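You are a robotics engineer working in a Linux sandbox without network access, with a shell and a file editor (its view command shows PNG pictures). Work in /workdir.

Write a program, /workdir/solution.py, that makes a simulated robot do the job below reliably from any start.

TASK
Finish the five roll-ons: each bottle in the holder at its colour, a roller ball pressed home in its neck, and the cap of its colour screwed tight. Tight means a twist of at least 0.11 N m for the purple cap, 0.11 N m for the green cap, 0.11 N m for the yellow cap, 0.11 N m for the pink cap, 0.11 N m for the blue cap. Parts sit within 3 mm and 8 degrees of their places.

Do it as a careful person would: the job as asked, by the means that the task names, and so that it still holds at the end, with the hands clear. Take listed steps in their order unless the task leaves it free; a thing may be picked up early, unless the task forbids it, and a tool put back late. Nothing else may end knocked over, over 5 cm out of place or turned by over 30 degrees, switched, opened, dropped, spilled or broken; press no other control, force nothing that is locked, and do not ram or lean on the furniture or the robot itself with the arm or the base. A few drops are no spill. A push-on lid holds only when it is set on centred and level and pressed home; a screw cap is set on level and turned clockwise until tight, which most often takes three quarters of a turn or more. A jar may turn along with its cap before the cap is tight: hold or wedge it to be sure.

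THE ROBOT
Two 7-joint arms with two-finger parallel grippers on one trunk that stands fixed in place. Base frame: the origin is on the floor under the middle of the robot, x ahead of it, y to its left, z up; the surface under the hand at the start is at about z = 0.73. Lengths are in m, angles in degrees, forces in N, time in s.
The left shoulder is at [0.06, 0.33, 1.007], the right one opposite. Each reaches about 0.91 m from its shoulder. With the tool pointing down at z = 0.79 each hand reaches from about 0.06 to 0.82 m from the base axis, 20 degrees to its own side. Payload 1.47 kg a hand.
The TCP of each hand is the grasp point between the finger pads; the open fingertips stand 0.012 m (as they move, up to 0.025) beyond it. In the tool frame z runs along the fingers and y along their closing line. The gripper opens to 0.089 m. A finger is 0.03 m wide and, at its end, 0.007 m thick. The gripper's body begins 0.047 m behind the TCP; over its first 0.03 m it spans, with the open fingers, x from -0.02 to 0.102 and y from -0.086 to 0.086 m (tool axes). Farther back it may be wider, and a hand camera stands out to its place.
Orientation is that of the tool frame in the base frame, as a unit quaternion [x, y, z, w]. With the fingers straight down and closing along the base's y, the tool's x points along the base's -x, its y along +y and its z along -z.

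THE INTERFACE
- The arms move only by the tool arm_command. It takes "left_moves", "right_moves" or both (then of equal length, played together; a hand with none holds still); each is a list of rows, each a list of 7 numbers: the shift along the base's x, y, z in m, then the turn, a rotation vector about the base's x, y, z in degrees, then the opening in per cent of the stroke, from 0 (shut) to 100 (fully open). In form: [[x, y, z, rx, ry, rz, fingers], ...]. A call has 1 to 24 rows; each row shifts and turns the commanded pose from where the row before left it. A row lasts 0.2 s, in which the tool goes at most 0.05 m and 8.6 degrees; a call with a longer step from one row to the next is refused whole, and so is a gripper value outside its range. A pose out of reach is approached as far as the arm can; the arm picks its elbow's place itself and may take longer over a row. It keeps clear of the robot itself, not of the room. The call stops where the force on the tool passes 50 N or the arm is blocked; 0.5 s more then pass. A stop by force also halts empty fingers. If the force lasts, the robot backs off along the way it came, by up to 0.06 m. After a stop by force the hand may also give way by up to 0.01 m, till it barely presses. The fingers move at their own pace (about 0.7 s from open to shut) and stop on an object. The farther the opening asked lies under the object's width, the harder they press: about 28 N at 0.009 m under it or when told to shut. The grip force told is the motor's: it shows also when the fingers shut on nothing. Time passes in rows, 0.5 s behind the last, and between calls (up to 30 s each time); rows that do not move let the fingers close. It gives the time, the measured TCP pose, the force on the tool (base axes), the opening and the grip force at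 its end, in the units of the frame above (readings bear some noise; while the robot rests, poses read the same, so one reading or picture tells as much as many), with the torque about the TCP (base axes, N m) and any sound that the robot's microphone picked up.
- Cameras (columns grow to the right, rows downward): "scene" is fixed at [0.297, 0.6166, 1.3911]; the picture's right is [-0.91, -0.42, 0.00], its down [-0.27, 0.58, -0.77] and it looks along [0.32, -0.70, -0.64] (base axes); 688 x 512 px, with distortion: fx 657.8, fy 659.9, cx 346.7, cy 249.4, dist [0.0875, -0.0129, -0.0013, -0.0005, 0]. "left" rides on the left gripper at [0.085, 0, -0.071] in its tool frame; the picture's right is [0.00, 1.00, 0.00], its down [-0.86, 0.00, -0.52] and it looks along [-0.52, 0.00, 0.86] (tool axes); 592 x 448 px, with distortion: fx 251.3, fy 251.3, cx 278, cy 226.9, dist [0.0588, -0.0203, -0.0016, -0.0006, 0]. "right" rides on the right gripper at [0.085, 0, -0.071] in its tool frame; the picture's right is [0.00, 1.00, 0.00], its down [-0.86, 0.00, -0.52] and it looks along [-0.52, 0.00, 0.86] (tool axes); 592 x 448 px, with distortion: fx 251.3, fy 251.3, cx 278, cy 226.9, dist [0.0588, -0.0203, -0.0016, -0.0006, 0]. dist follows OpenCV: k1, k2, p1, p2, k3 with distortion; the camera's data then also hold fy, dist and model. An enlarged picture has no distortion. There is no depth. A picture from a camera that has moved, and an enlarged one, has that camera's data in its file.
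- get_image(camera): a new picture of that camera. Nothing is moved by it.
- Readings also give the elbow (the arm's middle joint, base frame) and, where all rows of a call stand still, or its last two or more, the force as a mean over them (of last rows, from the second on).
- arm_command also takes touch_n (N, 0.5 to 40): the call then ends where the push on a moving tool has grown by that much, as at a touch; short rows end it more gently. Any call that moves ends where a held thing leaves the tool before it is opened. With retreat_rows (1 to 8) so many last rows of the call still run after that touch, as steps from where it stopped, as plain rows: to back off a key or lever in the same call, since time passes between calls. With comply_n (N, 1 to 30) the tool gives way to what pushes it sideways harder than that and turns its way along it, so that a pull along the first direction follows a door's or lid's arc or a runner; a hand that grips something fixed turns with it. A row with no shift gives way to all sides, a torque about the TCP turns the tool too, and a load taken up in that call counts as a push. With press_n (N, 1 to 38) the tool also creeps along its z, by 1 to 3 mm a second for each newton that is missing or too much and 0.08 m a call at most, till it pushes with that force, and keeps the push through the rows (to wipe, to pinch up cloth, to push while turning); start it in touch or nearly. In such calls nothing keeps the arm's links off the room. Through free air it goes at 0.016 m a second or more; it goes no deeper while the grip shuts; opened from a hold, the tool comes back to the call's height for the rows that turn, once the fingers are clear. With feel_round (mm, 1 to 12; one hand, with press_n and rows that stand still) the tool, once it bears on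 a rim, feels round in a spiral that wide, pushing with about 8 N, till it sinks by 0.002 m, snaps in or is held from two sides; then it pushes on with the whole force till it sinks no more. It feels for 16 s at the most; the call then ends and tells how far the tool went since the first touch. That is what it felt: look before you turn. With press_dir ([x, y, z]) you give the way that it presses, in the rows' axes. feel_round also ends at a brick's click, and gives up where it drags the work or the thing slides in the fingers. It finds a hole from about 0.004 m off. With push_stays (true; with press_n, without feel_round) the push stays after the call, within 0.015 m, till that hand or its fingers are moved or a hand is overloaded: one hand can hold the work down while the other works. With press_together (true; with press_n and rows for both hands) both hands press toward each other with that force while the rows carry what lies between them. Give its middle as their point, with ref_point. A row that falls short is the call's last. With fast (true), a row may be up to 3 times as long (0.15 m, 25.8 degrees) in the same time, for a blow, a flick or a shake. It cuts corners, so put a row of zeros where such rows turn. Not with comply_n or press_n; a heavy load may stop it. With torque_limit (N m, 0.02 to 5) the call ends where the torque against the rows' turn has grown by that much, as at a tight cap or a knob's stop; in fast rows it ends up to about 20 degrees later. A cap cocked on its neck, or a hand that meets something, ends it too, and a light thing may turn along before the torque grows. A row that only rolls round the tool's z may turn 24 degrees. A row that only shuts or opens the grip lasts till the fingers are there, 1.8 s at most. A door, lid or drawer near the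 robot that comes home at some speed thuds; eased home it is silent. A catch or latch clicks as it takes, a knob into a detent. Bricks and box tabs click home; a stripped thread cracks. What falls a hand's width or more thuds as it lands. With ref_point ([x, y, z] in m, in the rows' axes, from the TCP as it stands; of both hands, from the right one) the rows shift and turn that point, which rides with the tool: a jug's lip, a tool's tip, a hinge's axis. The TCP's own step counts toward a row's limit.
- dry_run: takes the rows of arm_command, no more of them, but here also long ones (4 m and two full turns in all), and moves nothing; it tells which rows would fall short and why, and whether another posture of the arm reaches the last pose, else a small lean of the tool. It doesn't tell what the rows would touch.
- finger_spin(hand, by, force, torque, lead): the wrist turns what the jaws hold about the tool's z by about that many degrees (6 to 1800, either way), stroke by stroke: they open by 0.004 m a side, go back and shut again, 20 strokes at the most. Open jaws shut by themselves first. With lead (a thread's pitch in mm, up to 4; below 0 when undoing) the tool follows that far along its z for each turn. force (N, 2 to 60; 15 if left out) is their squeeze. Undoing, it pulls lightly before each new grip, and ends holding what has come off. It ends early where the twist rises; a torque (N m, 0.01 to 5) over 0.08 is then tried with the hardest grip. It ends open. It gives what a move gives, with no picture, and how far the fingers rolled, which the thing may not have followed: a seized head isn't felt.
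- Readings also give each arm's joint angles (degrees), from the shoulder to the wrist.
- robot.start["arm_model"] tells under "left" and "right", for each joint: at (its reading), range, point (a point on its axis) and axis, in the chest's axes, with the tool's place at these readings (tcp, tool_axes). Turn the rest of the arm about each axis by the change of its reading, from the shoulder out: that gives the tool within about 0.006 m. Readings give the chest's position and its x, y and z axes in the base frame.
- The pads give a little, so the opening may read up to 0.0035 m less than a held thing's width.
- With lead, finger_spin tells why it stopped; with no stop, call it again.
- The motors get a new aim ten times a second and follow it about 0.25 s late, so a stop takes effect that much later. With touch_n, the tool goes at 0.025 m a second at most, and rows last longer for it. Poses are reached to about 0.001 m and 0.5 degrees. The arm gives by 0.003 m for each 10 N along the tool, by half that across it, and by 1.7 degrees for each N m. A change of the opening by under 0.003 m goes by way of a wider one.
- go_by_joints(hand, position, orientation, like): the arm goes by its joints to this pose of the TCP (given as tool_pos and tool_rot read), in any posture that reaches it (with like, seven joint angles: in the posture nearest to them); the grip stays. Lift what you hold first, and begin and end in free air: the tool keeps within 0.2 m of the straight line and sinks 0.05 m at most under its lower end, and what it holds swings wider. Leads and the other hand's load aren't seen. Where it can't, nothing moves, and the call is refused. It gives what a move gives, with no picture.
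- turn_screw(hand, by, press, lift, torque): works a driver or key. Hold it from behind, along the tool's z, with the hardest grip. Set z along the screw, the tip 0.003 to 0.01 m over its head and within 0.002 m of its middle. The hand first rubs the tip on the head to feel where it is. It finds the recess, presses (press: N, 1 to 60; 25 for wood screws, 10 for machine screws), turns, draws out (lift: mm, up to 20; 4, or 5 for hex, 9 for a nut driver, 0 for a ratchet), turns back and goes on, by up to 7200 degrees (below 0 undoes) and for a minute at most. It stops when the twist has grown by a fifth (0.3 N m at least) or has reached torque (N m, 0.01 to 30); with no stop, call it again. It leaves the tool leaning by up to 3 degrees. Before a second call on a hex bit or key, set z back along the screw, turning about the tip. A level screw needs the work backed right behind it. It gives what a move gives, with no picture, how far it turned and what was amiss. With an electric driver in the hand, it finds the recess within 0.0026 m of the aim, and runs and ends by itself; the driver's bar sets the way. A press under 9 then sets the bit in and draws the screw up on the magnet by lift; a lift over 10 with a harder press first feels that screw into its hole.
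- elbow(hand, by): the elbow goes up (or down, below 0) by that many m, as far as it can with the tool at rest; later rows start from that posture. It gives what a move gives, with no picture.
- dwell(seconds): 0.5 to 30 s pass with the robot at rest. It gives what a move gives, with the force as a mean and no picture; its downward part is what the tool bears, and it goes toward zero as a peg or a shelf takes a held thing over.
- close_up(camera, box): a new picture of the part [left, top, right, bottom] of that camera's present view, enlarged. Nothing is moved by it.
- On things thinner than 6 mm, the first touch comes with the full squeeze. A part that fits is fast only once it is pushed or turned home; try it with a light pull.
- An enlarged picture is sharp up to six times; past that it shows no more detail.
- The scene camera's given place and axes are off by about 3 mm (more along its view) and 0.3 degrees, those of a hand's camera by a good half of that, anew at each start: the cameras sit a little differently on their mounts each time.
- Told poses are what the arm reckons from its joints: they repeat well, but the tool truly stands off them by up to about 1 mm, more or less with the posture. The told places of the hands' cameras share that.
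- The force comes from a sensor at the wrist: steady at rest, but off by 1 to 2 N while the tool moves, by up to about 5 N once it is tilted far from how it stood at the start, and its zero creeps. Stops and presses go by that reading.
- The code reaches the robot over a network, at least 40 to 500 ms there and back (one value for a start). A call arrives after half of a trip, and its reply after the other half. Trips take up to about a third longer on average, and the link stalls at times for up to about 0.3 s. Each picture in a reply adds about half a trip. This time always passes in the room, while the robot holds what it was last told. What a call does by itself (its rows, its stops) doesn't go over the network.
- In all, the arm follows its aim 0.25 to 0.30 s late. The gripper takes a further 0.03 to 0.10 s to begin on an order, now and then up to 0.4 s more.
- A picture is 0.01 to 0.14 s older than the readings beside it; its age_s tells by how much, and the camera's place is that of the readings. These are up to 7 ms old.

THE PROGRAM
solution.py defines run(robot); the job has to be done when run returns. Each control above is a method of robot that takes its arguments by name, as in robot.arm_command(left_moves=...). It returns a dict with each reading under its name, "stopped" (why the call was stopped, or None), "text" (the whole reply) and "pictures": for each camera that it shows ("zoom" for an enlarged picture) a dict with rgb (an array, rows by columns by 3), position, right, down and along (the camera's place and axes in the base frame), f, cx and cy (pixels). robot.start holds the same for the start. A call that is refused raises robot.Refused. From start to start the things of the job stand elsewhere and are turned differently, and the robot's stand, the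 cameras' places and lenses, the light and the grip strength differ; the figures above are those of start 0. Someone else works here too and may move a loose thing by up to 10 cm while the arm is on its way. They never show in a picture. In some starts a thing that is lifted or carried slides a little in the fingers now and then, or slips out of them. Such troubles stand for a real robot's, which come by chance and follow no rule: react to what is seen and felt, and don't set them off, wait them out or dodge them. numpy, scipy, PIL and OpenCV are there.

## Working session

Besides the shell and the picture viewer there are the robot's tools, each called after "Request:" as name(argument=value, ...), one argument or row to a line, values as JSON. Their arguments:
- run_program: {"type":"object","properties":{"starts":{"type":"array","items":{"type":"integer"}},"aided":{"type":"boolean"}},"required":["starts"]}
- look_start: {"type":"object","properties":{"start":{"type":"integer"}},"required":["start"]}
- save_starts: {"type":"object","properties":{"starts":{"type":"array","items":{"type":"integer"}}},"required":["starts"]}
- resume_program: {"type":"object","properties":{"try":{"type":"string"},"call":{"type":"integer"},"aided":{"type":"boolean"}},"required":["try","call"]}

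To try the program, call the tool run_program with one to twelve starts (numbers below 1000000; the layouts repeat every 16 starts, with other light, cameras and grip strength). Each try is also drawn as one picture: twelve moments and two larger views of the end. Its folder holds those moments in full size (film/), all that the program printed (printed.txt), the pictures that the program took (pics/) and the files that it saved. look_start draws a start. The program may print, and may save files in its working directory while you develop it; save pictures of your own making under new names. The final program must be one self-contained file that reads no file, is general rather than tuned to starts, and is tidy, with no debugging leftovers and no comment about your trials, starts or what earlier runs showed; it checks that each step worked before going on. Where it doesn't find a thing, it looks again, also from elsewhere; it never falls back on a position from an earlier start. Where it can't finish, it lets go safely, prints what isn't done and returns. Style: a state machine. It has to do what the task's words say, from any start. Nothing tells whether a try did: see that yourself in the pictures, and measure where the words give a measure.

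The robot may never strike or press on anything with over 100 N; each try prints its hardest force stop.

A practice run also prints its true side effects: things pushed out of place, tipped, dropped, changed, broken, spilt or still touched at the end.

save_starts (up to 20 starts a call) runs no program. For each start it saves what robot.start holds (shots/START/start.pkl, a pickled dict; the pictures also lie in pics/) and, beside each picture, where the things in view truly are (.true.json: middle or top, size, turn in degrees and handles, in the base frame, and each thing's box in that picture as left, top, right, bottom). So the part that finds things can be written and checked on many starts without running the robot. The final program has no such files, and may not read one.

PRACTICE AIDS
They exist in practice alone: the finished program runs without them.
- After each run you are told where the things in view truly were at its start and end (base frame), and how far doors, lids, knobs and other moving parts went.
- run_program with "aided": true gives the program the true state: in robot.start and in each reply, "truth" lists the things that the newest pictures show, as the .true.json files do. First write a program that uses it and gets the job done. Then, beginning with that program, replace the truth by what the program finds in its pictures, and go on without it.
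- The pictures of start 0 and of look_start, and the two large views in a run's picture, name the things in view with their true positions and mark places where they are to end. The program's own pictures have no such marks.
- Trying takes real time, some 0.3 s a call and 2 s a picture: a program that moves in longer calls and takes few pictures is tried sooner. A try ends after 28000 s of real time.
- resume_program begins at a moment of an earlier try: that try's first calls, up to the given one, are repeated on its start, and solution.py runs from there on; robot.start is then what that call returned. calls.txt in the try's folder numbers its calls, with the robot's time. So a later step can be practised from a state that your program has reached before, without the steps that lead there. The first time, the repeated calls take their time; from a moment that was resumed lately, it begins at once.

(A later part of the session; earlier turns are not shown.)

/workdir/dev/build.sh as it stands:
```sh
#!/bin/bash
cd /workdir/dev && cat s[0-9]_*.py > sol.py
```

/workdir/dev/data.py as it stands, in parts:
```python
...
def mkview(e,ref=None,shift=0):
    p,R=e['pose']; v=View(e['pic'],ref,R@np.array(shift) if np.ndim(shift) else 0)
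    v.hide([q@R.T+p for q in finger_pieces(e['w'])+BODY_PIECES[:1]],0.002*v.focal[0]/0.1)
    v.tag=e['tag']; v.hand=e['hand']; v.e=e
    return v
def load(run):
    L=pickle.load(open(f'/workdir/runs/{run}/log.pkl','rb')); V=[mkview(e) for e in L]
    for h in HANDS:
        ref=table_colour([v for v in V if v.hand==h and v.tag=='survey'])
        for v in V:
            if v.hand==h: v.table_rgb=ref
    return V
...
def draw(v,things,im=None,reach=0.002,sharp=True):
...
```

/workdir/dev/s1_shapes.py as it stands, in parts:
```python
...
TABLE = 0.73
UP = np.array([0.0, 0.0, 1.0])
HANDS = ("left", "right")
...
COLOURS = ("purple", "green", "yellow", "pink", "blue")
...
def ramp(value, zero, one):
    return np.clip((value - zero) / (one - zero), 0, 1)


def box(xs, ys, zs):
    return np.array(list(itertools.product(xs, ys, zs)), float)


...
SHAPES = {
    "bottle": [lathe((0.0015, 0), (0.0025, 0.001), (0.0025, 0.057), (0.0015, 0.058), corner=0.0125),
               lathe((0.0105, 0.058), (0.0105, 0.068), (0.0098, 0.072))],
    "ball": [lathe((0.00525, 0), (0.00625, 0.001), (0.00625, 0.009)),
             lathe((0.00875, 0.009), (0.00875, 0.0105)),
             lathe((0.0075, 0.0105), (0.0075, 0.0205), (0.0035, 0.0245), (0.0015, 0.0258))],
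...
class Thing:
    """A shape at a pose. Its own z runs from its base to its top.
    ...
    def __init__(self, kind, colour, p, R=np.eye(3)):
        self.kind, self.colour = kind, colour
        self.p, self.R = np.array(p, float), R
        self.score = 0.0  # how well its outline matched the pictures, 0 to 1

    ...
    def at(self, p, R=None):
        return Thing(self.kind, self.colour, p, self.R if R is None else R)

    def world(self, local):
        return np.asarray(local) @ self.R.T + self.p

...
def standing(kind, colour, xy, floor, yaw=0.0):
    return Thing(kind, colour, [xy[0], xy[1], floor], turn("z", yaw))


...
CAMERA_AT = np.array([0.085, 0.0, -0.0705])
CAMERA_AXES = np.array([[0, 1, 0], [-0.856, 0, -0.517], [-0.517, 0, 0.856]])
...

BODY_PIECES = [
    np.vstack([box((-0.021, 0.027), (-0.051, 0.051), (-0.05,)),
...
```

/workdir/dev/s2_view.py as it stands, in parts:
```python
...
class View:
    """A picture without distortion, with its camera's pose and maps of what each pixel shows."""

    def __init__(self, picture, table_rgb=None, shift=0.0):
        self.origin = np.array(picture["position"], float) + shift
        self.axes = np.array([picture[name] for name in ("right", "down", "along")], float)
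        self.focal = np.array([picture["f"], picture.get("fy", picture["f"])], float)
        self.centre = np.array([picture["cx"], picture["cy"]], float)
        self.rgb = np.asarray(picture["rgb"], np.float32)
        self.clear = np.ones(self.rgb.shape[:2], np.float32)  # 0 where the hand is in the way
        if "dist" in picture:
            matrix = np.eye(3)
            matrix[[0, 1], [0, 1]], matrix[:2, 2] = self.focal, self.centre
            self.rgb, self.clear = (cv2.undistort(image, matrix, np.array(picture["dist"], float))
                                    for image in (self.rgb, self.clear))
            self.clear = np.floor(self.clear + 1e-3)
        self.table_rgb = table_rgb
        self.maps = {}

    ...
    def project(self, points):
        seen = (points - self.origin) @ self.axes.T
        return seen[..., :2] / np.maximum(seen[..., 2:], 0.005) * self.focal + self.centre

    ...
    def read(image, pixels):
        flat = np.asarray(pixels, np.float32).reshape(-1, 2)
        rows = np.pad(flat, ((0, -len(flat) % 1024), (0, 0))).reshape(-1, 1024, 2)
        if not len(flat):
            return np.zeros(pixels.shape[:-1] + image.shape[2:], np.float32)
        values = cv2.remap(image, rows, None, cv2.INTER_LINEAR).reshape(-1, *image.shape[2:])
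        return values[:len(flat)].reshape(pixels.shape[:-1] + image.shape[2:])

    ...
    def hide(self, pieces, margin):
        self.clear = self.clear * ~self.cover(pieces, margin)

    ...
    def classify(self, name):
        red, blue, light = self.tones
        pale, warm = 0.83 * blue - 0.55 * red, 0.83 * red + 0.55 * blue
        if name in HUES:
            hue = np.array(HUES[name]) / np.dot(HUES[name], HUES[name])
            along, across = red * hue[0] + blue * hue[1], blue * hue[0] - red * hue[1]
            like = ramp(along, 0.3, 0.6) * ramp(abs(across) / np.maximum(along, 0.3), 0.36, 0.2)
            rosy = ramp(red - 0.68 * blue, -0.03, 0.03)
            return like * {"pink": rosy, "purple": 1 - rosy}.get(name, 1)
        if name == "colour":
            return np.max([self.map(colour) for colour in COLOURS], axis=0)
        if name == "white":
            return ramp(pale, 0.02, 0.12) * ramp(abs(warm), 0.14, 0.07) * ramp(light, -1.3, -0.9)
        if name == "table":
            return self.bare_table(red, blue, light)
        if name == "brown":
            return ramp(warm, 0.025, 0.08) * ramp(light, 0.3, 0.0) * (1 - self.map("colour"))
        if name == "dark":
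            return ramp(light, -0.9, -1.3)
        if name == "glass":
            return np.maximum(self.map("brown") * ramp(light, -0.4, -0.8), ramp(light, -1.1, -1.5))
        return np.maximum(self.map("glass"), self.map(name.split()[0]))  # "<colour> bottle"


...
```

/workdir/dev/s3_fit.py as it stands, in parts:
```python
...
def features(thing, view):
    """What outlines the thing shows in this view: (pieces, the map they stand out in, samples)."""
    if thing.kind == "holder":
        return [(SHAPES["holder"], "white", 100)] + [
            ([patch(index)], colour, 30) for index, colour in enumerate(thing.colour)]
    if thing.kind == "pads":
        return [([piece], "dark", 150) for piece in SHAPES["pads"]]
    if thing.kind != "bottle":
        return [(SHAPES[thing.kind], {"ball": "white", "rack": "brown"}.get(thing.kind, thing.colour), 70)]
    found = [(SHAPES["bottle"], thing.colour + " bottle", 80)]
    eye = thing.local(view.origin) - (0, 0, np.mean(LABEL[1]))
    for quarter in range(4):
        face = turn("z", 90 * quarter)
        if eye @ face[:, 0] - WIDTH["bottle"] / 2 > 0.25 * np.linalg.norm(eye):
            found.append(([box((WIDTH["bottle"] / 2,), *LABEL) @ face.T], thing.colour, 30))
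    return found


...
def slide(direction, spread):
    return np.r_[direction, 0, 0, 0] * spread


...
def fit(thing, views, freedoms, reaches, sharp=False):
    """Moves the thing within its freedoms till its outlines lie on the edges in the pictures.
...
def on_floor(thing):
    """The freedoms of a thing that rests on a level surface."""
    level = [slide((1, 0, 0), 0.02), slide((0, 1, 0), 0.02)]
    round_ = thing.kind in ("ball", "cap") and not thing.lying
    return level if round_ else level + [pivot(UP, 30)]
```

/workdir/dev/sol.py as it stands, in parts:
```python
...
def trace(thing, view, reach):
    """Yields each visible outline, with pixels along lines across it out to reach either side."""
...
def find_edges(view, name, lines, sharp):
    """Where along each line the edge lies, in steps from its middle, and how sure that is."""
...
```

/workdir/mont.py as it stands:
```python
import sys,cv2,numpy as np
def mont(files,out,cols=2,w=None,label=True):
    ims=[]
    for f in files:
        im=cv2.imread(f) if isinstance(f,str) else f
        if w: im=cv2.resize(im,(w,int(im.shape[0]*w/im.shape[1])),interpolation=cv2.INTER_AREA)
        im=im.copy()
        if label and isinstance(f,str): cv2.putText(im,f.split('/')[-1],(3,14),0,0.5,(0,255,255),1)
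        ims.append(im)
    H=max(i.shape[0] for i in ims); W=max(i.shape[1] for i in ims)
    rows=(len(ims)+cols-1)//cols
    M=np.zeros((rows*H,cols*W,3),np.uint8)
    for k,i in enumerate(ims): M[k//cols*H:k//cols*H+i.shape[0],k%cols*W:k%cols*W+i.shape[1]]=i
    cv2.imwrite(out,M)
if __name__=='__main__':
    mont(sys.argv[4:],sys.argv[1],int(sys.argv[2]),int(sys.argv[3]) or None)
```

View /workdir/tmp/a.png

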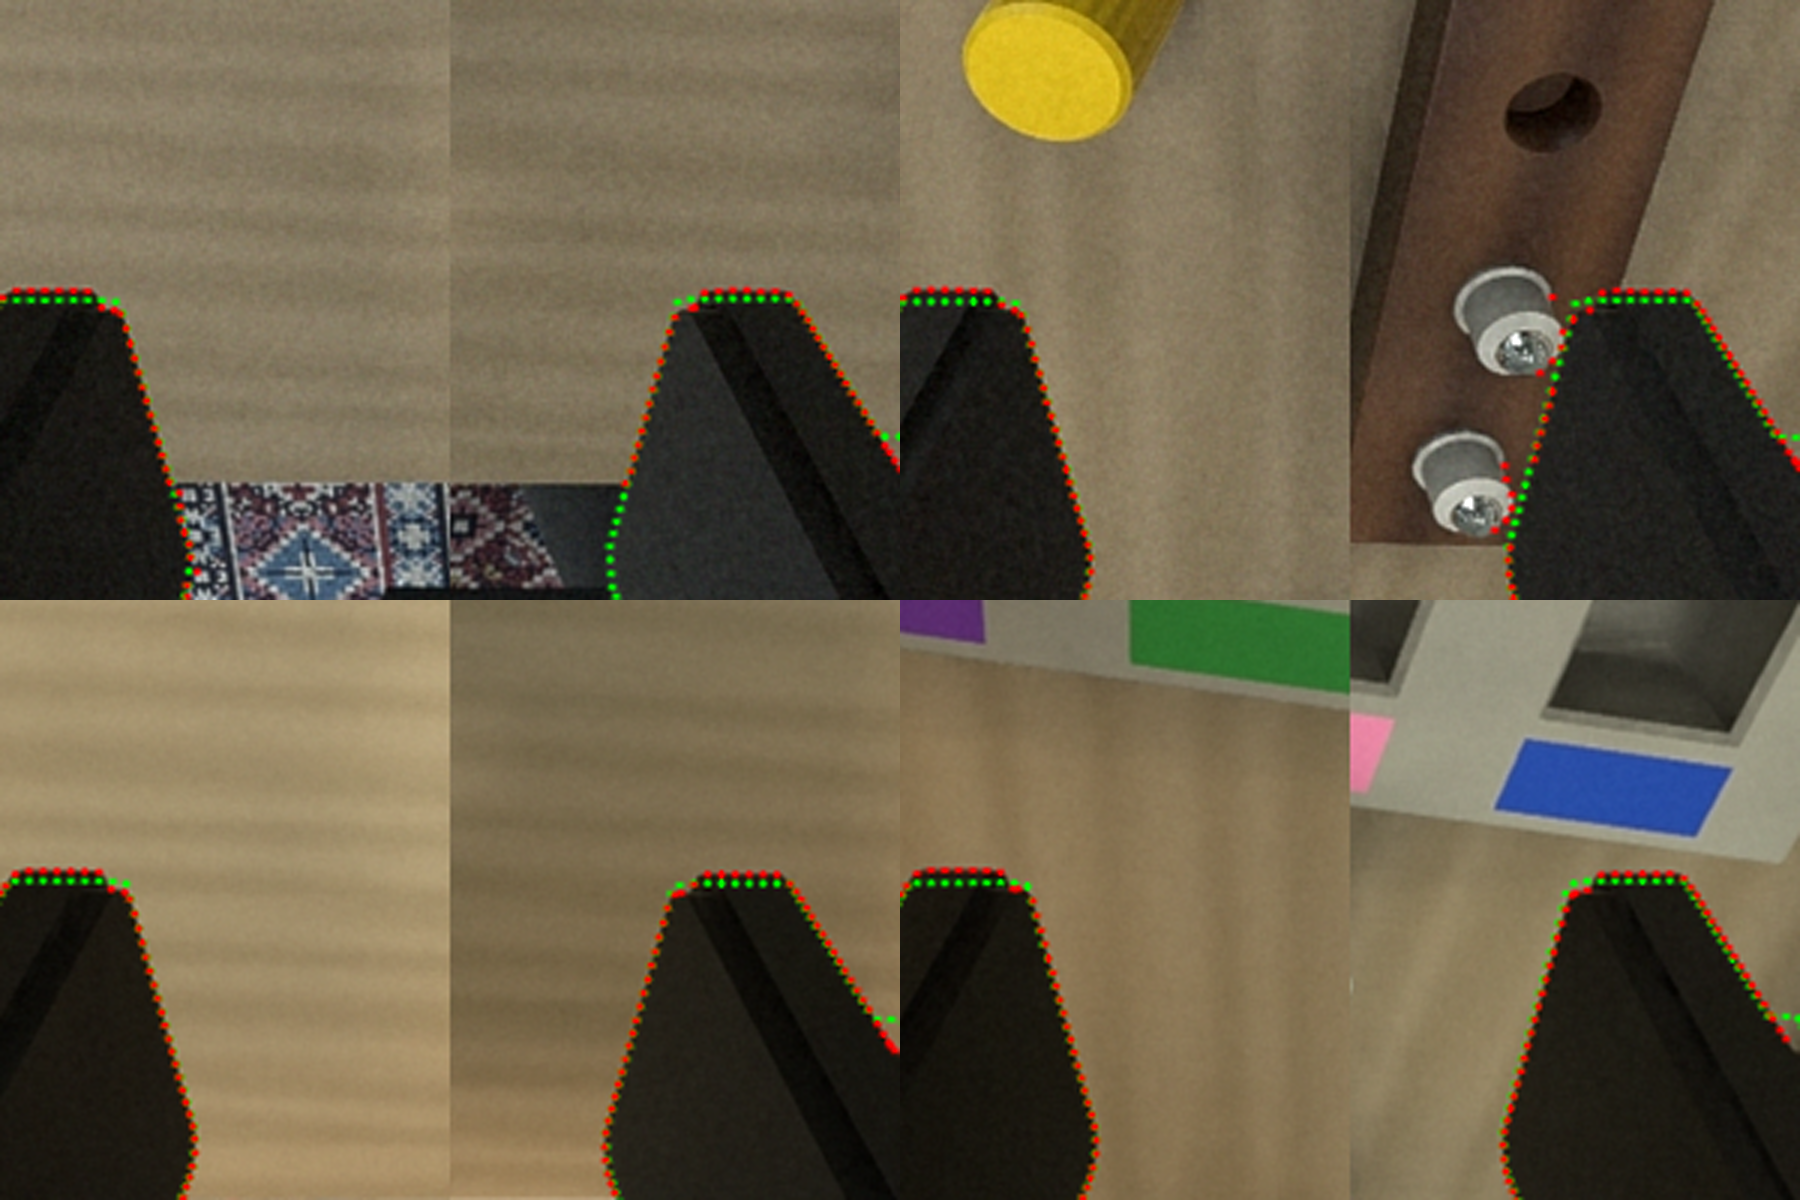

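```bash
cd /workdir && cat > tmp/t5.py <<'E'
import sys,time; sys.path.insert(0,'/workdir/dev')
from data import *
import json
for s in (0,4):
  L=pickle.load(open(f'runs/008_start{s}/log.pkl','rb'))
  st=pickle.load(open(f'shots/{s}/start.pkl','rb'))
  for h in ('left',):
    pic=st['pictures'][h]; p=np.array(st[h+'_tool_pos']); R=Rotation.from_quat(st[h+'_tool_rot']).as_matrix()
    A0=np.array([pic[k] for k in('right','down','along')])@R
    print('start',((pic['position']-p)@R*1000).round(2),A0.round(4).tolist())
    for e in L:
      if e['hand']==h:
        p,R=e['pose']; pic=e['pic']; A=np.array([pic[k] for k in('right','down','along')])@R
        print(e['tag'][:8],p,((pic['position']-p)@R*1000).round(1),np.degrees(Rotation.from_matrix(A.T@A0).as_rotvec()).round(2),pic['position'],pic.get('age_s'))
E
python3 tmp/t5.py
```

```text
start [ 85.3  -1.1 -70.5] [[-0.0003, 1.0, 0.0012], [-0.8562, 0.0004, -0.5166], [-0.5166, -0.0011, 0.8562]]
fingers [0.4497 0.3395 0.9986] [ 84.7   0.6 -70.4] [-0.16 -0.11 -0.03] [0.5207 0.3389 1.0828] 0.044
survey [0.4497 0.3395 0.9985] [ 84.6   0.7 -70.8] [-0.16  0.    0.  ] [0.5207 0.3388 1.0829] 0.045
survey [0.6794 0.3395 0.9993] [ 84.1   1.2 -70.1] [-0.06 -0.02  0.02] [0.7501 0.3385 1.0829] 0.036
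survey [0.6796 0.1092 0.9991] [ 84.7   0.3 -70.5] [-0.15  0.   -0.  ] [0.7508 0.1089 1.0832] 0.035
survey [0.4491 0.1093 0.9994] [ 85.3   0.7 -70. ] [-0.15 -0.19 -0.01] [0.5206 0.1086 1.0834] 0.03
cal [0.6264 0.0273 0.8892] [ 86.2  -0.5 -70.4] [-0.01 -0.03 -0.07] [ 0.5482 -0.0093  0.9594] 0.027
cal [0.6261 0.0273 0.8891] [ 85.7   0.8 -70.4] [-0.08 -0.05  0.12] [ 0.6619 -0.0505  0.9595] 0.02
cal [0.6257 0.0274 0.8886] [ 85.1   0.2 -70.5] [-0.21 -0.08  0.17] [0.7031 0.0633 0.9588] 0.047
cal [0.6266 0.0273 0.8892] [ 84.6  -0.3 -70.1] [-0.08 -0.11  0.01] [0.6194 0.1116 0.9593] 0.03
fingers [0.6266 0.0273 0.8892] [ 84.6  -0.2 -70.1] [-0.09 -0.11  0.04] [0.6195 0.1116 0.9593] 0.031
hover [0.73   0.1482 0.8738] [ 84.7   0.8 -70.1] [-0.08 -0.16 -0.09] [0.8008 0.1279 0.9554] 0.026
near rol [0.73   0.1482 0.8738] [ 84.8   0.3 -70.6] [-0.07 -0.14 -0.16] [0.8009 0.1283 0.9559] 0.036
hover [0.7804 0.0358 0.8708] [ 84.3   1.3 -70.5] [-0.25  0.01 -0.04] [0.8174 0.0189 0.9729] 0.047
near rol [0.7804 0.0358 0.8708] [ 84.3   1.  -70.7] [-0.25  0.04 -0.06] [0.8174 0.0192 0.9731] 0.047
hover [0.5131 0.2577 0.8739] [ 84.8   1.  -70.5] [-0.12 -0.03  0.06] [0.5968 0.2432 0.9442] 0.041
near pur [0.5131 0.2577 0.8739] [ 84.8   1.  -70.5] [-0.13 -0.02  0.06] [0.5968 0.2432 0.9442] 0.019
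hover [0.6113 0.2986 0.8743] [ 84.3   0.9 -70.3] [-0.17 -0.08  0.1 ] [0.6954 0.2923 0.9446] 0.044
near yel [0.6113 0.2986 0.8743] [ 84.4   0.9 -70.2] [-0.17 -0.09  0.1 ] [0.6955 0.2923 0.9445] 0.045
hover [0.7203 0.2208 0.8743] [ 84.7   1.4 -70.1] [-0.19 -0.01  0.03] [0.8012 0.2059 0.9473] 0.035
near blu [0.7203 0.2208 0.8743] [ 84.5   1.1 -70.1] [-0.18  0.04 -0.01] [0.801  0.2062 0.9473] 0.023
start [ 85.5    0.56 -70.8 ] [[-0.0003, 1.0, -0.0008], [-0.8558, -0.0007, -0.5173], [-0.5173, 0.0005, 0.8558]]
fingers [0.45   0.3402 0.9998] [ 84.5  -0.6 -70.5] [0.02 0.02 0.06] [0.521  0.3408 1.0839] 0.091
survey [0.45   0.3403 0.9998] [ 84.5  -0.6 -70.5] [0.12 0.02 0.02] [0.521  0.3412 1.0839] 0.107
survey [0.6792 0.3407 1.0003] [ 84.6  -0.9 -70.6] [-0.06 -0.04  0.05] [0.7503 0.3418 1.0845] 0.08
survey [0.6799 0.1115 0.9999] [ 84.1   0.4 -70.4] [0.01 0.02 0.17] [0.7507 0.1114 1.0837] 0.096
survey [0.4502 0.1097 0.9998] [ 84.4  -0.6 -70.7] [0.04 0.07 0.1 ] [0.5212 0.1105 1.0839] 0.102
cal [0.4587 0.0092 0.889 ] [ 85.5   0.7 -70.9] [ 0.15 -0.01  0.02] [ 0.3809 -0.0263  0.9598] 0.085
cal [0.4583 0.0093 0.8895] [ 84.3   0.3 -70.4] [-0.07 -0.06 -0.05] [ 0.4937 -0.0672  0.96  ] 0.081
cal [0.4576 0.0091 0.89  ] [ 84.9  -0.7 -70.4] [ 0.05 -0.01  0.14] [0.5343 0.0457 0.9603] 0.077
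cal [0.4584 0.009  0.8896] [ 85.7  -0.2 -70.4] [0.01 0.05 0.16] [0.4505 0.0944 0.9599] 0.106
fingers [0.4584 0.009  0.8896] [ 85.7  -0.2 -70.4] [0.02 0.05 0.2 ] [0.4505 0.0944 0.9599] 0.093
hover [0.7191 0.0801 0.8752] [ 84.5  -0.2 -70.4] [ 0.04 -0.02  0.02] [0.7849 0.0554 0.9598] 0.095
near rol [0.7191 0.0801 0.8752] [ 84.5  -0.1 -70.4] [ 0.04 -0.03  0.02] [0.7849 0.0553 0.9598] 0.092
hover [0.7284 0.006  0.8731] [ 84.3  -0.7 -70.8] [-0.08 -0.01 -0.01] [ 0.7785 -0.0177  0.9682] 0.098
near rol [0.7284 0.006  0.8731] [ 84.3  -0.7 -70.8] [-0.08 -0.   -0.01] [ 0.7785 -0.0177  0.9682] 0.085
hover [0.6092 0.1902 0.8752] [ 84.8  -0.7 -70.5] [ 0.15 -0.1   0.07] [0.6915 0.1701 0.9458] 0.091
near pur [0.6092 0.1902 0.8752] [ 84.9  -0.8 -70.5] [ 0.19 -0.16  0.04] [0.6917 0.1702 0.9458] 0.078
hover [0.5989 0.2889 0.8749] [ 84.3  -1.2 -70.4] [ 0.09 -0.   -0.01] [0.6832 0.2836 0.9451] 0.104
near yel [0.5989 0.2889 0.8749] [ 84.4  -0.9 -70.4] [ 0.15 -0.02  0.02] [0.6833 0.2833 0.9451] 0.101
hover [0.6251 0.09   0.875 ] [ 84.6  -0.9 -70.2] [ 0.01 -0.09  0.04] [0.7034 0.0575 0.945 ] 0.1
near blu [0.6251 0.09   0.875 ] [ 84.6  -0.9 -70.2] [-0.02 -0.07  0.03] [0.7034 0.0575 0.945 ] 0.087
```

```bash
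cd /workdir && python3 - <<'E'
s=open('dev/s1_shapes.py').read()
s=s.replace('''BODY_PIECES = [''','''# The ends of the wide open fingers, as they stand out in the hand camera's picture.
SHAPES["pads"] = [piece * (1, side, 1) for side in (1, -1) for piece in (
    box((-0.015, 0.015), (0.0444, 0.0464), (-0.027, 0.0102)),
    box((-0.015, 0.015), (0.0464, 0.0514), (-0.027, 0.0115)),
    box((-0.007, 0.007), (0.0514, 0.0584), (-0.032, 0.0030)))]

BODY_PIECES = [''')
open('dev/s1_shapes.py','w').write(s)
s=open('dev/s3_fit.py').read()
s=s.replace('''return [([piece], "dark", 150) for piece in SHAPES["pads"]]''','''return [(SHAPES["pads"][:3], "dark", 150), (SHAPES["pads"][3:], "dark", 150)]''')
open('dev/s3_fit.py','w').write(s)
s=open('dev/s2_view.py').read()
s=s.replace('''    def __init__(self, picture, table_rgb=None, shift=0.0):
        self.origin = np.array(picture["position"], float) + shift
''','''    def __init__(self, picture, origin, table_rgb):
        self.origin = origin
''')
open('dev/s2_view.py','w').write(s)
s=open('dev/data.py').read()
s=s.replace("v=View(e['pic'],ref,R@np.array(shift) if np.ndim(shift) else 0)","v=View(e['pic'],p+R@CAMERA_AT,ref)")
open('dev/data.py','w').write(s)
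E
dev/build.sh; cat > tmp/t4.py <<'E'
import sys,time; sys.path.insert(0,'/workdir/dev')
from data import *
ims=[];D=[]
for s in (0,1,4,6,10,11):
    V=load(f'008_start{s}'); T=[t for t in V[0].e['truth'] if 'holder' in t['name']][0]
    for h in HANDS:
        out=[]
        for v in V:
            if v.tag=='fingers' and v.hand==h:
                v.clear[:]=1; p,R=v.e['pose']; R=v.axes.T@CAMERA_AXES; th=Thing('pads',None,p,R); v.origin=p+R@CAMERA_AT
                fr=[slide(R[:,k],0.003) for k in range(3)]
                th=fit(th,[v],fr,(0.005,0.003,0.002)); th=fit(th,[v],fr,(0.001,0.001),True)
                out.append(-(th.p-p)@R*1000)
                if s in (0,10) and h=='left':
                    im=draw(v,[th]); ims.append(cv2.resize(np.hstack([im[100:300,0:150],im[100:300,-190:-40]]),None,fx=3,fy=3,interpolation=cv2.INTER_CUBIC))
        A=[];b=[]
        for v in V:
            if v.tag=='cal' and v.hand==h:
                p,R=v.e['pose']; H=standing('holder',list(COLOURS),T['centre'],TABLE,T['yaw']); fr=on_floor(H)+[slide(UP,0.005)]
                H=fit(H,[v],fr,(0.008,0.005,0.003)); H=fit(H,[v],fr,(0.0015,0.001),True)
                b.append((H.p-[*T['centre'][:2],TABLE])*1000); A.append(np.c_[np.eye(3)[:,:2],-R])
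        x,*_=np.linalg.lstsq(np.vstack(A),np.concatenate(b),rcond=None); res=np.concatenate(b)-np.vstack(A)@x
        print(s,h,'pads',out[0].round(2),out[1].round(2),'cal',x[2:].round(2),'holder',x[:2].round(1),'res',res.std().round(2),'diff',(x[2:]-out[1]).round(2)); D.append(x[2:]-np.mean(out,0))
print(np.mean(D,0),np.std(D,0))
mont(ims,'tmp/a.png',2)
E
python3 tmp/t4.py
```

```text
0 left pads [ 0.55  0.88 -0.76] [ 0.65  0.91 -0.81] cal [ 1.77  1.05 -0.03] holder [-0.8 -0.9] res 0.23 diff [1.13 0.14 0.77]
0 right pads [-1.25 -0.92 -0.65] [-1.33 -0.94 -0.61] cal [-0.6  -0.73 -0.01] holder [-0.5 -1.3] res 0.3 diff [0.74 0.22 0.6 ]
1 left pads [-0.29  0.51  2.21] [-0.01  0.5  -0.1 ] cal [0.97 0.57 1.21] holder [-0.6 -1.7] res 0.38 diff [0.98 0.07 1.32]
1 right pads [-0.25  0.28 -0.48] [-0.49  0.49 -1.28] cal [ 0.62  1.11 -1.02] holder [-1.3  0.2] res 0.33 diff [1.11 0.62 0.26]
4 left pads [-2.51 -0.77  1.82] [-2.33 -0.73  1.81] cal [-1.67 -0.56  3.46] holder [ 0.1 -1. ] res 0.34 diff [0.65 0.17 1.65]
4 right pads [-3.38 -0.71 -0.72] [-3.44 -0.72 -0.71] cal [-2.87 -0.65 -0.09] holder [0.4 0.1] res 0.09 diff [0.56 0.06 0.62]
6 left pads [-1.9   0.81  1.47] [-1.75  0.88  1.72] cal [-1.18  0.49  2.24] holder [1.1 0.2] res 0.16 diff [ 0.57 -0.39  0.53]
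6 right pads [-1.99 -1.19  0.73] [-1.76 -1.27  0.82] cal [-1.15 -0.69  0.94] holder [ 0.1 -0.1] res 0.19 diff [0.61 0.58 0.13]
10 left pads [ 0.1   0.86 -2.16] [ 0.3   0.89 -2.37] cal [ 0.7   0.95 -1.86] holder [0.7 0.1] res 0.15 diff [0.4  0.05 0.51]
10 right pads [ 2.53 -0.42 -2.07] [ 2.67 -0.41 -2.3 ] cal [ 3.69 -0.55 -1.67] holder [0.5 0.3] res 0.08 diff [ 1.02 -0.14  0.63]
11 left pads [-3.28  0.97  0.98] [-3.12  0.96  0.84] cal [-2.82  1.58  1.46] holder [ 0.9 -0.4] res 0.28 diff [0.3  0.62 0.62]
11 right pads [ 0.17  0.82 -2.22] [ 0.47  0.75 -2.51] cal [ 0.88  1.21 -1.83] holder [ 0.4 -0.1] res 0.19 diff [0.41 0.46 0.68]
[0.76382081 0.21291655 0.53965179] [0.25560913 0.30210854 0.41346151]
```

View /workdir/tmp/a.png

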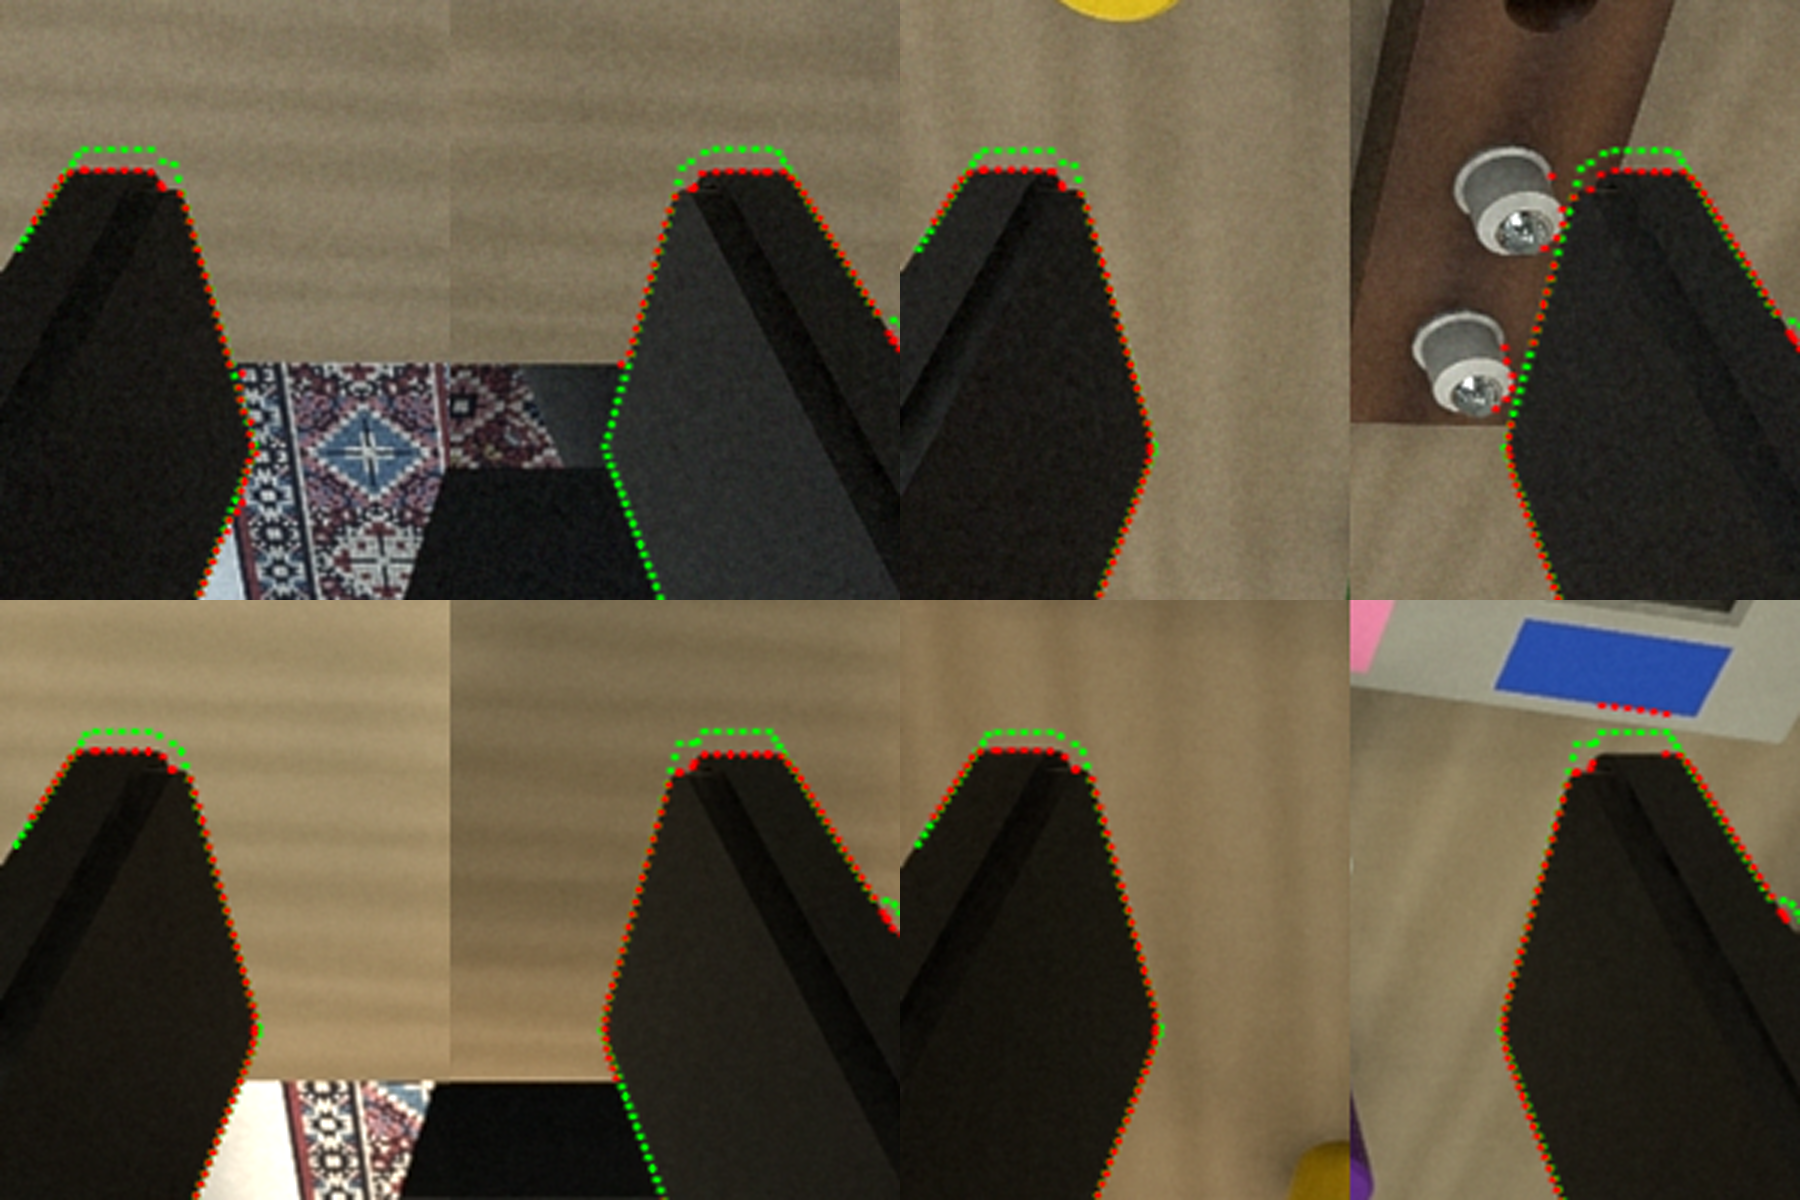

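```bash
cd /workdir && cat > tmp/t6.py <<'E'
import sys,time; sys.path.insert(0,'/workdir/dev')
from data import *
from scipy.optimize import minimize
CAL=np.array([[1.77,1.05,-.03],[-.6,-.73,-.01],[.97,.57,1.21],[.62,1.11,-1.02],[-1.67,-.56,3.46],[-2.87,-.65,-.09],[-1.18,.49,2.24],[-1.15,-.69,.94],[.7,.95,-1.86],[3.69,-.55,-1.67],[-2.82,1.58,1.46],[.88,1.21,-1.83]])/1000
items=[];k=0
for s in (0,1,4,6,10,11):
    V=load(f'008_start{s}')
    for h in HANDS:
        for v in V:
            if v.tag=='fingers' and v.hand==h:
                v.clear[:]=1; p,R=v.e['pose']; R=v.axes.T@CAMERA_AXES; v.origin=p+R@CAMERA_AT; items.append((v,p,R,CAL[k]))
        k+=1
def shape(q):
    xt,xb,zr,zm,yi,yo,xk,zk,yk=np.array(q)/1000
    SHAPES["pads"] = [piece * (1, side, 1) for side in (1, -1) for piece in (
    np.vstack([box((-xt,xt),(yi,yi+.002),(zr,)),box((-xb,xb),(yi,yi+.002),(-.027,))]),
    np.vstack([box((-xt,xt),(yi+.002,yo),(zm,)),box((-xb,xb),(yi+.002,yo),(-.027,))]),
    box((-xk, xk), (yo, yk), (-0.032, zk)))]
def run(q,show=False):
    shape(q); D=[];E=[]
    for v,p,R,c in items:
        th=Thing('pads',None,p-(0 if show else R@c),R); fr=[slide(R[:,k],0.003) for k in range(3)]
        if show: th=fit(th,[v],fr,(0.006,0.004,0.003,0.002))
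        th=fit(th,[v],fr,(0.001,0.001) if show else (0.001,),True); D.append((-(th.p-p)@R-c)*1000)
        for name,pts,nor,step,lines,_ in trace(th,v,0.001):
            o,u=find_edges(v,name,lines,True); E.append(np.sum(u*np.minimum(abs(o),4)**2)/u.sum())
    if show: print(np.round(D,2).tolist(),np.mean(D,0),np.std(D,0))
    return np.mean(E)+3*np.sum(np.mean(D,0)[[0,2]]**2)
q0=[13.9,15,11,12.3,44.4,51.4,7,3,58.4]
r=minimize(run,q0,method='Powell',bounds=[(x-1.5,x+1.5) for x in q0],options=dict(maxfev=350,xtol=0.05)); print(r.x.round(2),r.fun,run(q0)); run(r.x,True)
E
time python3 tmp/t6.py
```

```text
[13.91 14.25 10.65 12.1  44.28 50.64  7.64  2.22 58.61] 2.0166855312145344 5.680588151678602
[[-2.2, -0.98, 1.61], [-0.33, -0.12, -0.12], [0.13, -0.19, 0.0], [0.13, -0.2, 0.06], [-2.26, -0.87, 1.59], [-0.2, -0.02, -0.7], [-1.93, -1.58, 2.33], [-2.01, 0.14, 2.02], [-1.85, -0.99, 0.61], [0.09, -0.16, -0.97], [0.26, -0.05, 0.01], [0.26, -0.08, 0.02], [0.18, 0.41, -0.05], [0.18, 0.4, 0.15], [-1.75, 0.28, 1.89], [0.22, -0.57, 0.51], [0.25, -0.05, 0.39], [0.42, -0.04, 0.19], [-0.38, 0.12, 0.19], [-0.29, 0.14, 0.01], [0.35, -0.59, 0.15], [0.46, -0.62, 0.02], [0.19, -0.42, 0.28], [0.43, -0.45, 0.02]] [-0.40314161 -0.27146531  0.42559785] [0.95302548 0.47685125 0.82442506]
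real	0m34.571s
user	0m34.099s
sys	0m0.802s
```

```bash
cd /workdir && python3 - <<'E'
s=open('dev/s1_shapes.py').read()
a=s.index('    box((-0.015, 0.015), (0.0444'); b=s.index('BODY_PIECES = [')
s=s[:a]+'''    box((-0.0141, 0.0141), (0.0443, 0.0463), (-0.027, 0.0107)),
    box((-0.0141, 0.0141), (0.0463, 0.0507), (-0.027, 0.0120)))]

'''+s[b:]
open('dev/s1_shapes.py','w').write(s)
s=open('dev/s3_fit.py').read()
s=s.replace('''[(SHAPES["pads"][:3], "dark", 150), (SHAPES["pads"][3:], "dark", 150)]''','''[(SHAPES["pads"][:2], "black", 150), (SHAPES["pads"][2:], "black", 150)]''')
s+='''

def camera_error(view, p, R):
    """How far the hand camera sits from its nominal place, told by the open fingers in a picture."""
    pads = Thing("pads", None, p, R)
    view.hide([pads.world(box((0.014,), (-0.1, 0.1), (-0.04, -0.008)))], 0)
    freedoms = [slide(axis, 0.003) for axis in R.T]
    guesses = [fit(pads.at(p + R @ (shift, 0, -shift)), [view], freedoms, (0.005, 0.003, 0.002, 0.0015))
               for shift in (-0.003, 0, 0.003)]
    pads = fit(max(guesses, key=lambda guess: guess.score), [view], freedoms, (0.001, 0.001), sharp=True)
    return (p - pads.p) @ R, pads.score
'''
open('dev/s3_fit.py','w').write(s)
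s=open('dev/s2_view.py').read()
s=s.replace('''        if name == "dark":
            return ramp(light, -0.9, -1.3)''','''        if name == "black":
            return ramp(light - 3 * np.clip(pale, 0, 0.15), -0.75, -1.1)''')
open('dev/s2_view.py','w').write(s)
E
dev/build.sh; cat > tmp/t6.py <<'E'
import sys,time; sys.path.insert(0,'/workdir/dev')
from data import *
CAL=np.array([[1.77,1.05,-.03],[-.6,-.73,-.01],[.97,.57,1.21],[.62,1.11,-1.02],[-1.67,-.56,3.46],[-2.87,-.65,-.09],[-1.18,.49,2.24],[-1.15,-.69,.94],[.7,.95,-1.86],[3.69,-.55,-1.67],[-2.82,1.58,1.46],[.88,1.21,-1.83]])/1000
D=[];k=0;ims=[]
for s in (0,1,4,6,10,11):
    V=load(f'008_start{s}')
    for h in HANDS:
        for v in V:
            if v.tag=='fingers' and v.hand==h:
                v.clear[:]=1; p,R=v.e['pose']; R=v.axes.T@CAMERA_AXES; v.origin=p+R@CAMERA_AT
                c,sc=camera_error(v,p,R); D.append((c-CAL[k])*1000); print(s,h,D[-1].round(2),round(float(sc),2),end=' | ')
                if s in (1,) : im=draw(v,[Thing('pads',None,p-R@c,R)]); ims.append(cv2.resize(np.hstack([im[100:400,0:150],im[100:400,-190:-40]]),None,fx=2,fy=2,interpolation=cv2.INTER_CUBIC))
        k+=1; print()
print(np.mean(D,0),np.std(D,0)); mont(ims,'tmp/a.png',2)
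E
python3 tmp/t6.py
```

```text
0 left [-3.16 -0.13 -0.08] 0.73 | 0 left [-3.18 -0.14 -0.11] 0.75 | 
0 right [-2.72 -0.18  0.02] 0.75 | 0 right [-2.72 -0.2   0.07] 0.7 | 
1 left [-3.18 -0.03 -0.33] 0.73 | 1 left [-3.05 -0.04 -0.7 ] 0.67 | 
1 right [-3.   -0.6   0.46] 0.63 | 1 right [-3.01 -0.61  0.49] 0.7 | 
4 left [-2.7  -0.19 -0.98] 0.74 | 4 left [-2.71 -0.23 -0.98] 0.68 | 
4 right [-2.61 -0.06  0.04] 0.78 | 4 right [-2.59 -0.09  0.05] 0.74 | 
6 left [-1.36 -0.64  1.88] 0.52 | 6 left [-2.71  0.33  0.14] 0.63 | 
6 right [-2.71 -0.52  0.41] 0.59 | 6 right [-2.66 -0.48  0.46] 0.75 | 
10 left [-2.53 -0.11  0.37] 0.76 | 10 left [-2.44 -0.1   0.17] 0.7 | 
10 right [-3.14  0.11  0.16] 0.76 | 10 right [-3.    0.11 -0.04] 0.75 | 
11 left [-2.57 -0.56  0.16] 0.74 | 11 left [-2.5  -0.58  0.03] 0.69 | 
11 right [-2.68 -0.41  0.28] 0.69 | 11 right [-2.54 -0.41  0.02] 0.76 | 
[-2.72825662 -0.2407731   0.08393701] [0.36680374 0.25994259 0.54270706]
```

View /workdir/tmp/a.png

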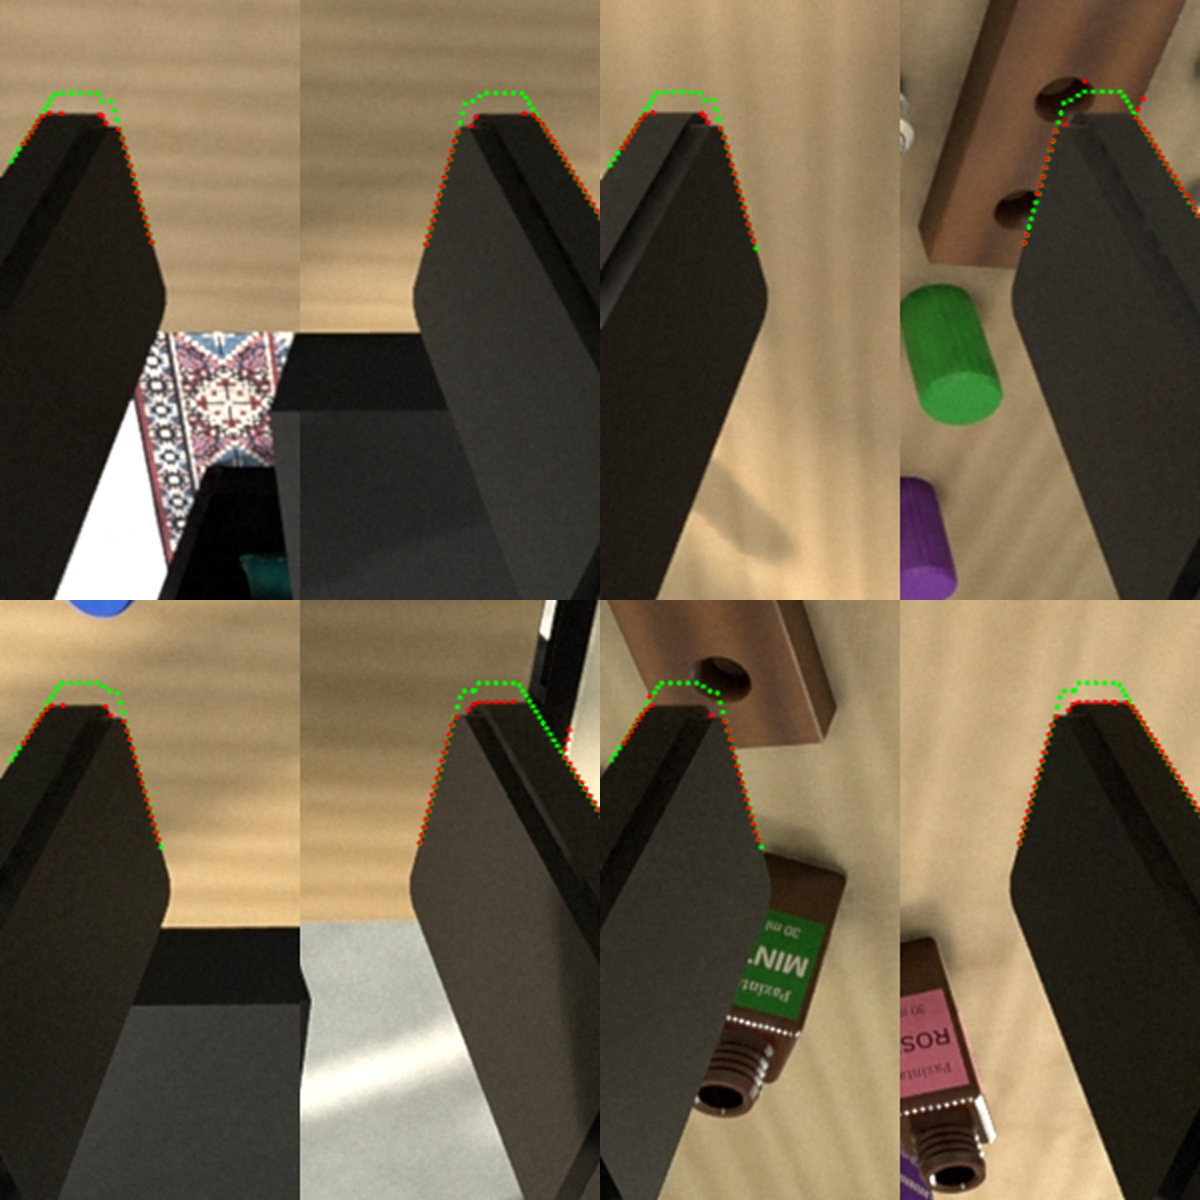

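```bash
cd /workdir && sed -i 's/view.hide(\[pads.world(box((0.014,), (-0.1, 0.1), (-0.04, -0.008)))\], 0)/view.hide([pads.world(box((-0.015,), (-0.2, 0.2), (-0.06, -0.012)))], 0)/' dev/s3_fit.py && dev/build.sh && cat > tmp/t6.py <<'E'
import sys,time; sys.path.insert(0,'/workdir/dev')
from data import *
from scipy.optimize import least_squares
CAL=np.array([[1.77,1.05,-.03],[-.6,-.73,-.01],[.97,.57,1.21],[.62,1.11,-1.02],[-1.67,-.56,3.46],[-2.87,-.65,-.09],[-1.18,.49,2.24],[-1.15,-.69,.94],[.7,.95,-1.86],[3.69,-.55,-1.67],[-2.82,1.58,1.46],[.88,1.21,-1.83]])/1000
items=[];k=0
for s in (0,1,4,6,10,11):
    V=load(f'008_start{s}')
    for h in HANDS:
        for v in V:
            if v.tag=='fingers' and v.hand==h:
                v.clear[:]=1; p,R=v.e['pose']; R=v.axes.T@CAMERA_AXES; v.origin=p+R@CAMERA_AT; items.append((v,p,R,CAL[k]))
        k+=1
def pad(half,rc,tip,ys):
    a=np.radians(np.arange(0,91,22.5)); P=[(half,-0.027)]+list(zip(half-rc+rc*np.cos(a),tip-rc+rc*np.sin(a)))
    return np.array([(s*x,y,z) for x,z in P for s in (1,-1) for y in ys])
def shape(q):
    xr,xm,rr,rm,zr,zm,yi,yo=np.array(q)/1000
    SHAPES["pads"] = [piece * (1, side, 1) for side in (1, -1) for piece in (pad(xr,rr,zr,(yi,yi+.002)),pad(xm,rm,zm,(yi+.002,yo)))]
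q=np.array([15,15,3,3,11.5,12.4,44.4,51.4])
for it in range(5):
    shape(q); C=[camera_error(v,p,R) for v,p,R,c in items]; D=np.array([a[0]-i[3] for a,i in zip(C,items)])*1000
    print(q.round(2),D.mean(0).round(2),D.std(0).round(2),np.mean([a[1] for a in C]).round(2))
    bias=np.median(D,0)/1000*(1,0,1); E=[]
    for (v,p,R,c),(e,sc) in list(zip(items,C))[::2]:
        th=Thing('pads',None,p-R@e,R); pts=[]
        for name,_,nor,step,lines,_ in trace(th,v,0.0012):
            o,u=find_edges(v,name,lines,True); pts.append((lines[:,10]+nor*(step*o)[:,None])[u>.9])
        E.append((v,Thing('pads',None,p-R@(e-bias),R),np.vstack(pts)))
    def res(q):
        shape(q); r=[]
        for v,th,pts in E:
            d=[]
            for pc in th.pieces:
                h=cv2.convexHull(v.project(pc).astype('f4'))[:,0].astype(float); e=np.roll(h,-1,0)-h; n=e[:,::-1]*(1,-1)/np.hypot(*e.T)[:,None]
                d.append((pts@n.T-(h*n).sum(1)).max(1))
            r.append(np.min(d,0))
        return np.concatenate(r+[(q-q0)*0.5])
    q0=q.copy(); r=least_squares(res,q,loss='cauchy',f_scale=.5,diff_step=None,x_scale=1,jac='3-point',method='trf',max_nfev=15) if 0 else least_squares(res,q,loss='cauchy',f_scale=.5,diff_step=3e-3,max_nfev=15); q=r.x; print('  res',np.median(abs(r.fun)).round(2))
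shape(q); print(D.round(1).tolist())
ims=[]
for v,p,R,c in items[4:8]:
    e,_=camera_error(v,p,R); im=draw(v,[Thing('pads',None,p-R@e,R)]); ims.append(cv2.resize(np.hstack([im[130:330,0:120],im[130:330,-160:-40]]),None,fx=2,fy=2,interpolation=cv2.INTER_CUBIC))
mont(ims,'tmp/a.png',2)
E
time python3 tmp/t6.py
```

```text
[15.  15.   3.   3.  11.5 12.4 44.4 51.4] [-0.86 -0.2   0.62] [0.24 0.28 0.4 ] 0.85
  res 0.16
[14.52 15.87  2.67  4.12 10.99 12.35 44.49 51.4 ] [-0.05 -0.2  -0.06] [0.24 0.28 0.4 ] 0.85
  res 0.12
[14.6  15.95  2.8   4.24 11.05 12.37 44.51 51.36] [-0.04 -0.2  -0.04] [0.24 0.29 0.39] 0.85
  res 0.12
[14.57 15.98  2.78  4.25 11.02 12.34 44.5  51.34] [-0.04 -0.2  -0.04] [0.24 0.29 0.4 ] 0.85
  res 0.12
[14.58 15.97  2.78  4.25 11.03 12.35 44.5  51.35] [-0.04 -0.2  -0.04] [0.24 0.29 0.39] 0.86
  res 0.12
[[-0.4, -0.1, -0.1], [-0.4, -0.1, -0.2], [0.0, -0.2, -0.0], [-0.0, -0.2, 0.0], [-0.5, -0.0, -0.4], [-0.3, -0.0, -0.8], [-0.3, -0.6, 0.4], [-0.3, -0.6, 0.4], [-0.0, -0.2, -1.0], [0.0, -0.2, -1.0], [0.1, -0.0, -0.0], [0.1, -0.1, -0.0], [0.0, 0.3, 0.1], [0.1, 0.4, 0.1], [-0.0, -0.5, 0.4], [0.1, -0.5, 0.4], [0.2, -0.1, 0.3], [0.3, -0.0, 0.1], [-0.4, 0.1, 0.1], [-0.3, 0.1, -0.1], [0.2, -0.6, 0.1], [0.3, -0.6, -0.0], [0.1, -0.4, 0.2], [0.3, -0.4, -0.1]]
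real	0m5.843s
user	0m6.450s
sys	0m0.762s
```

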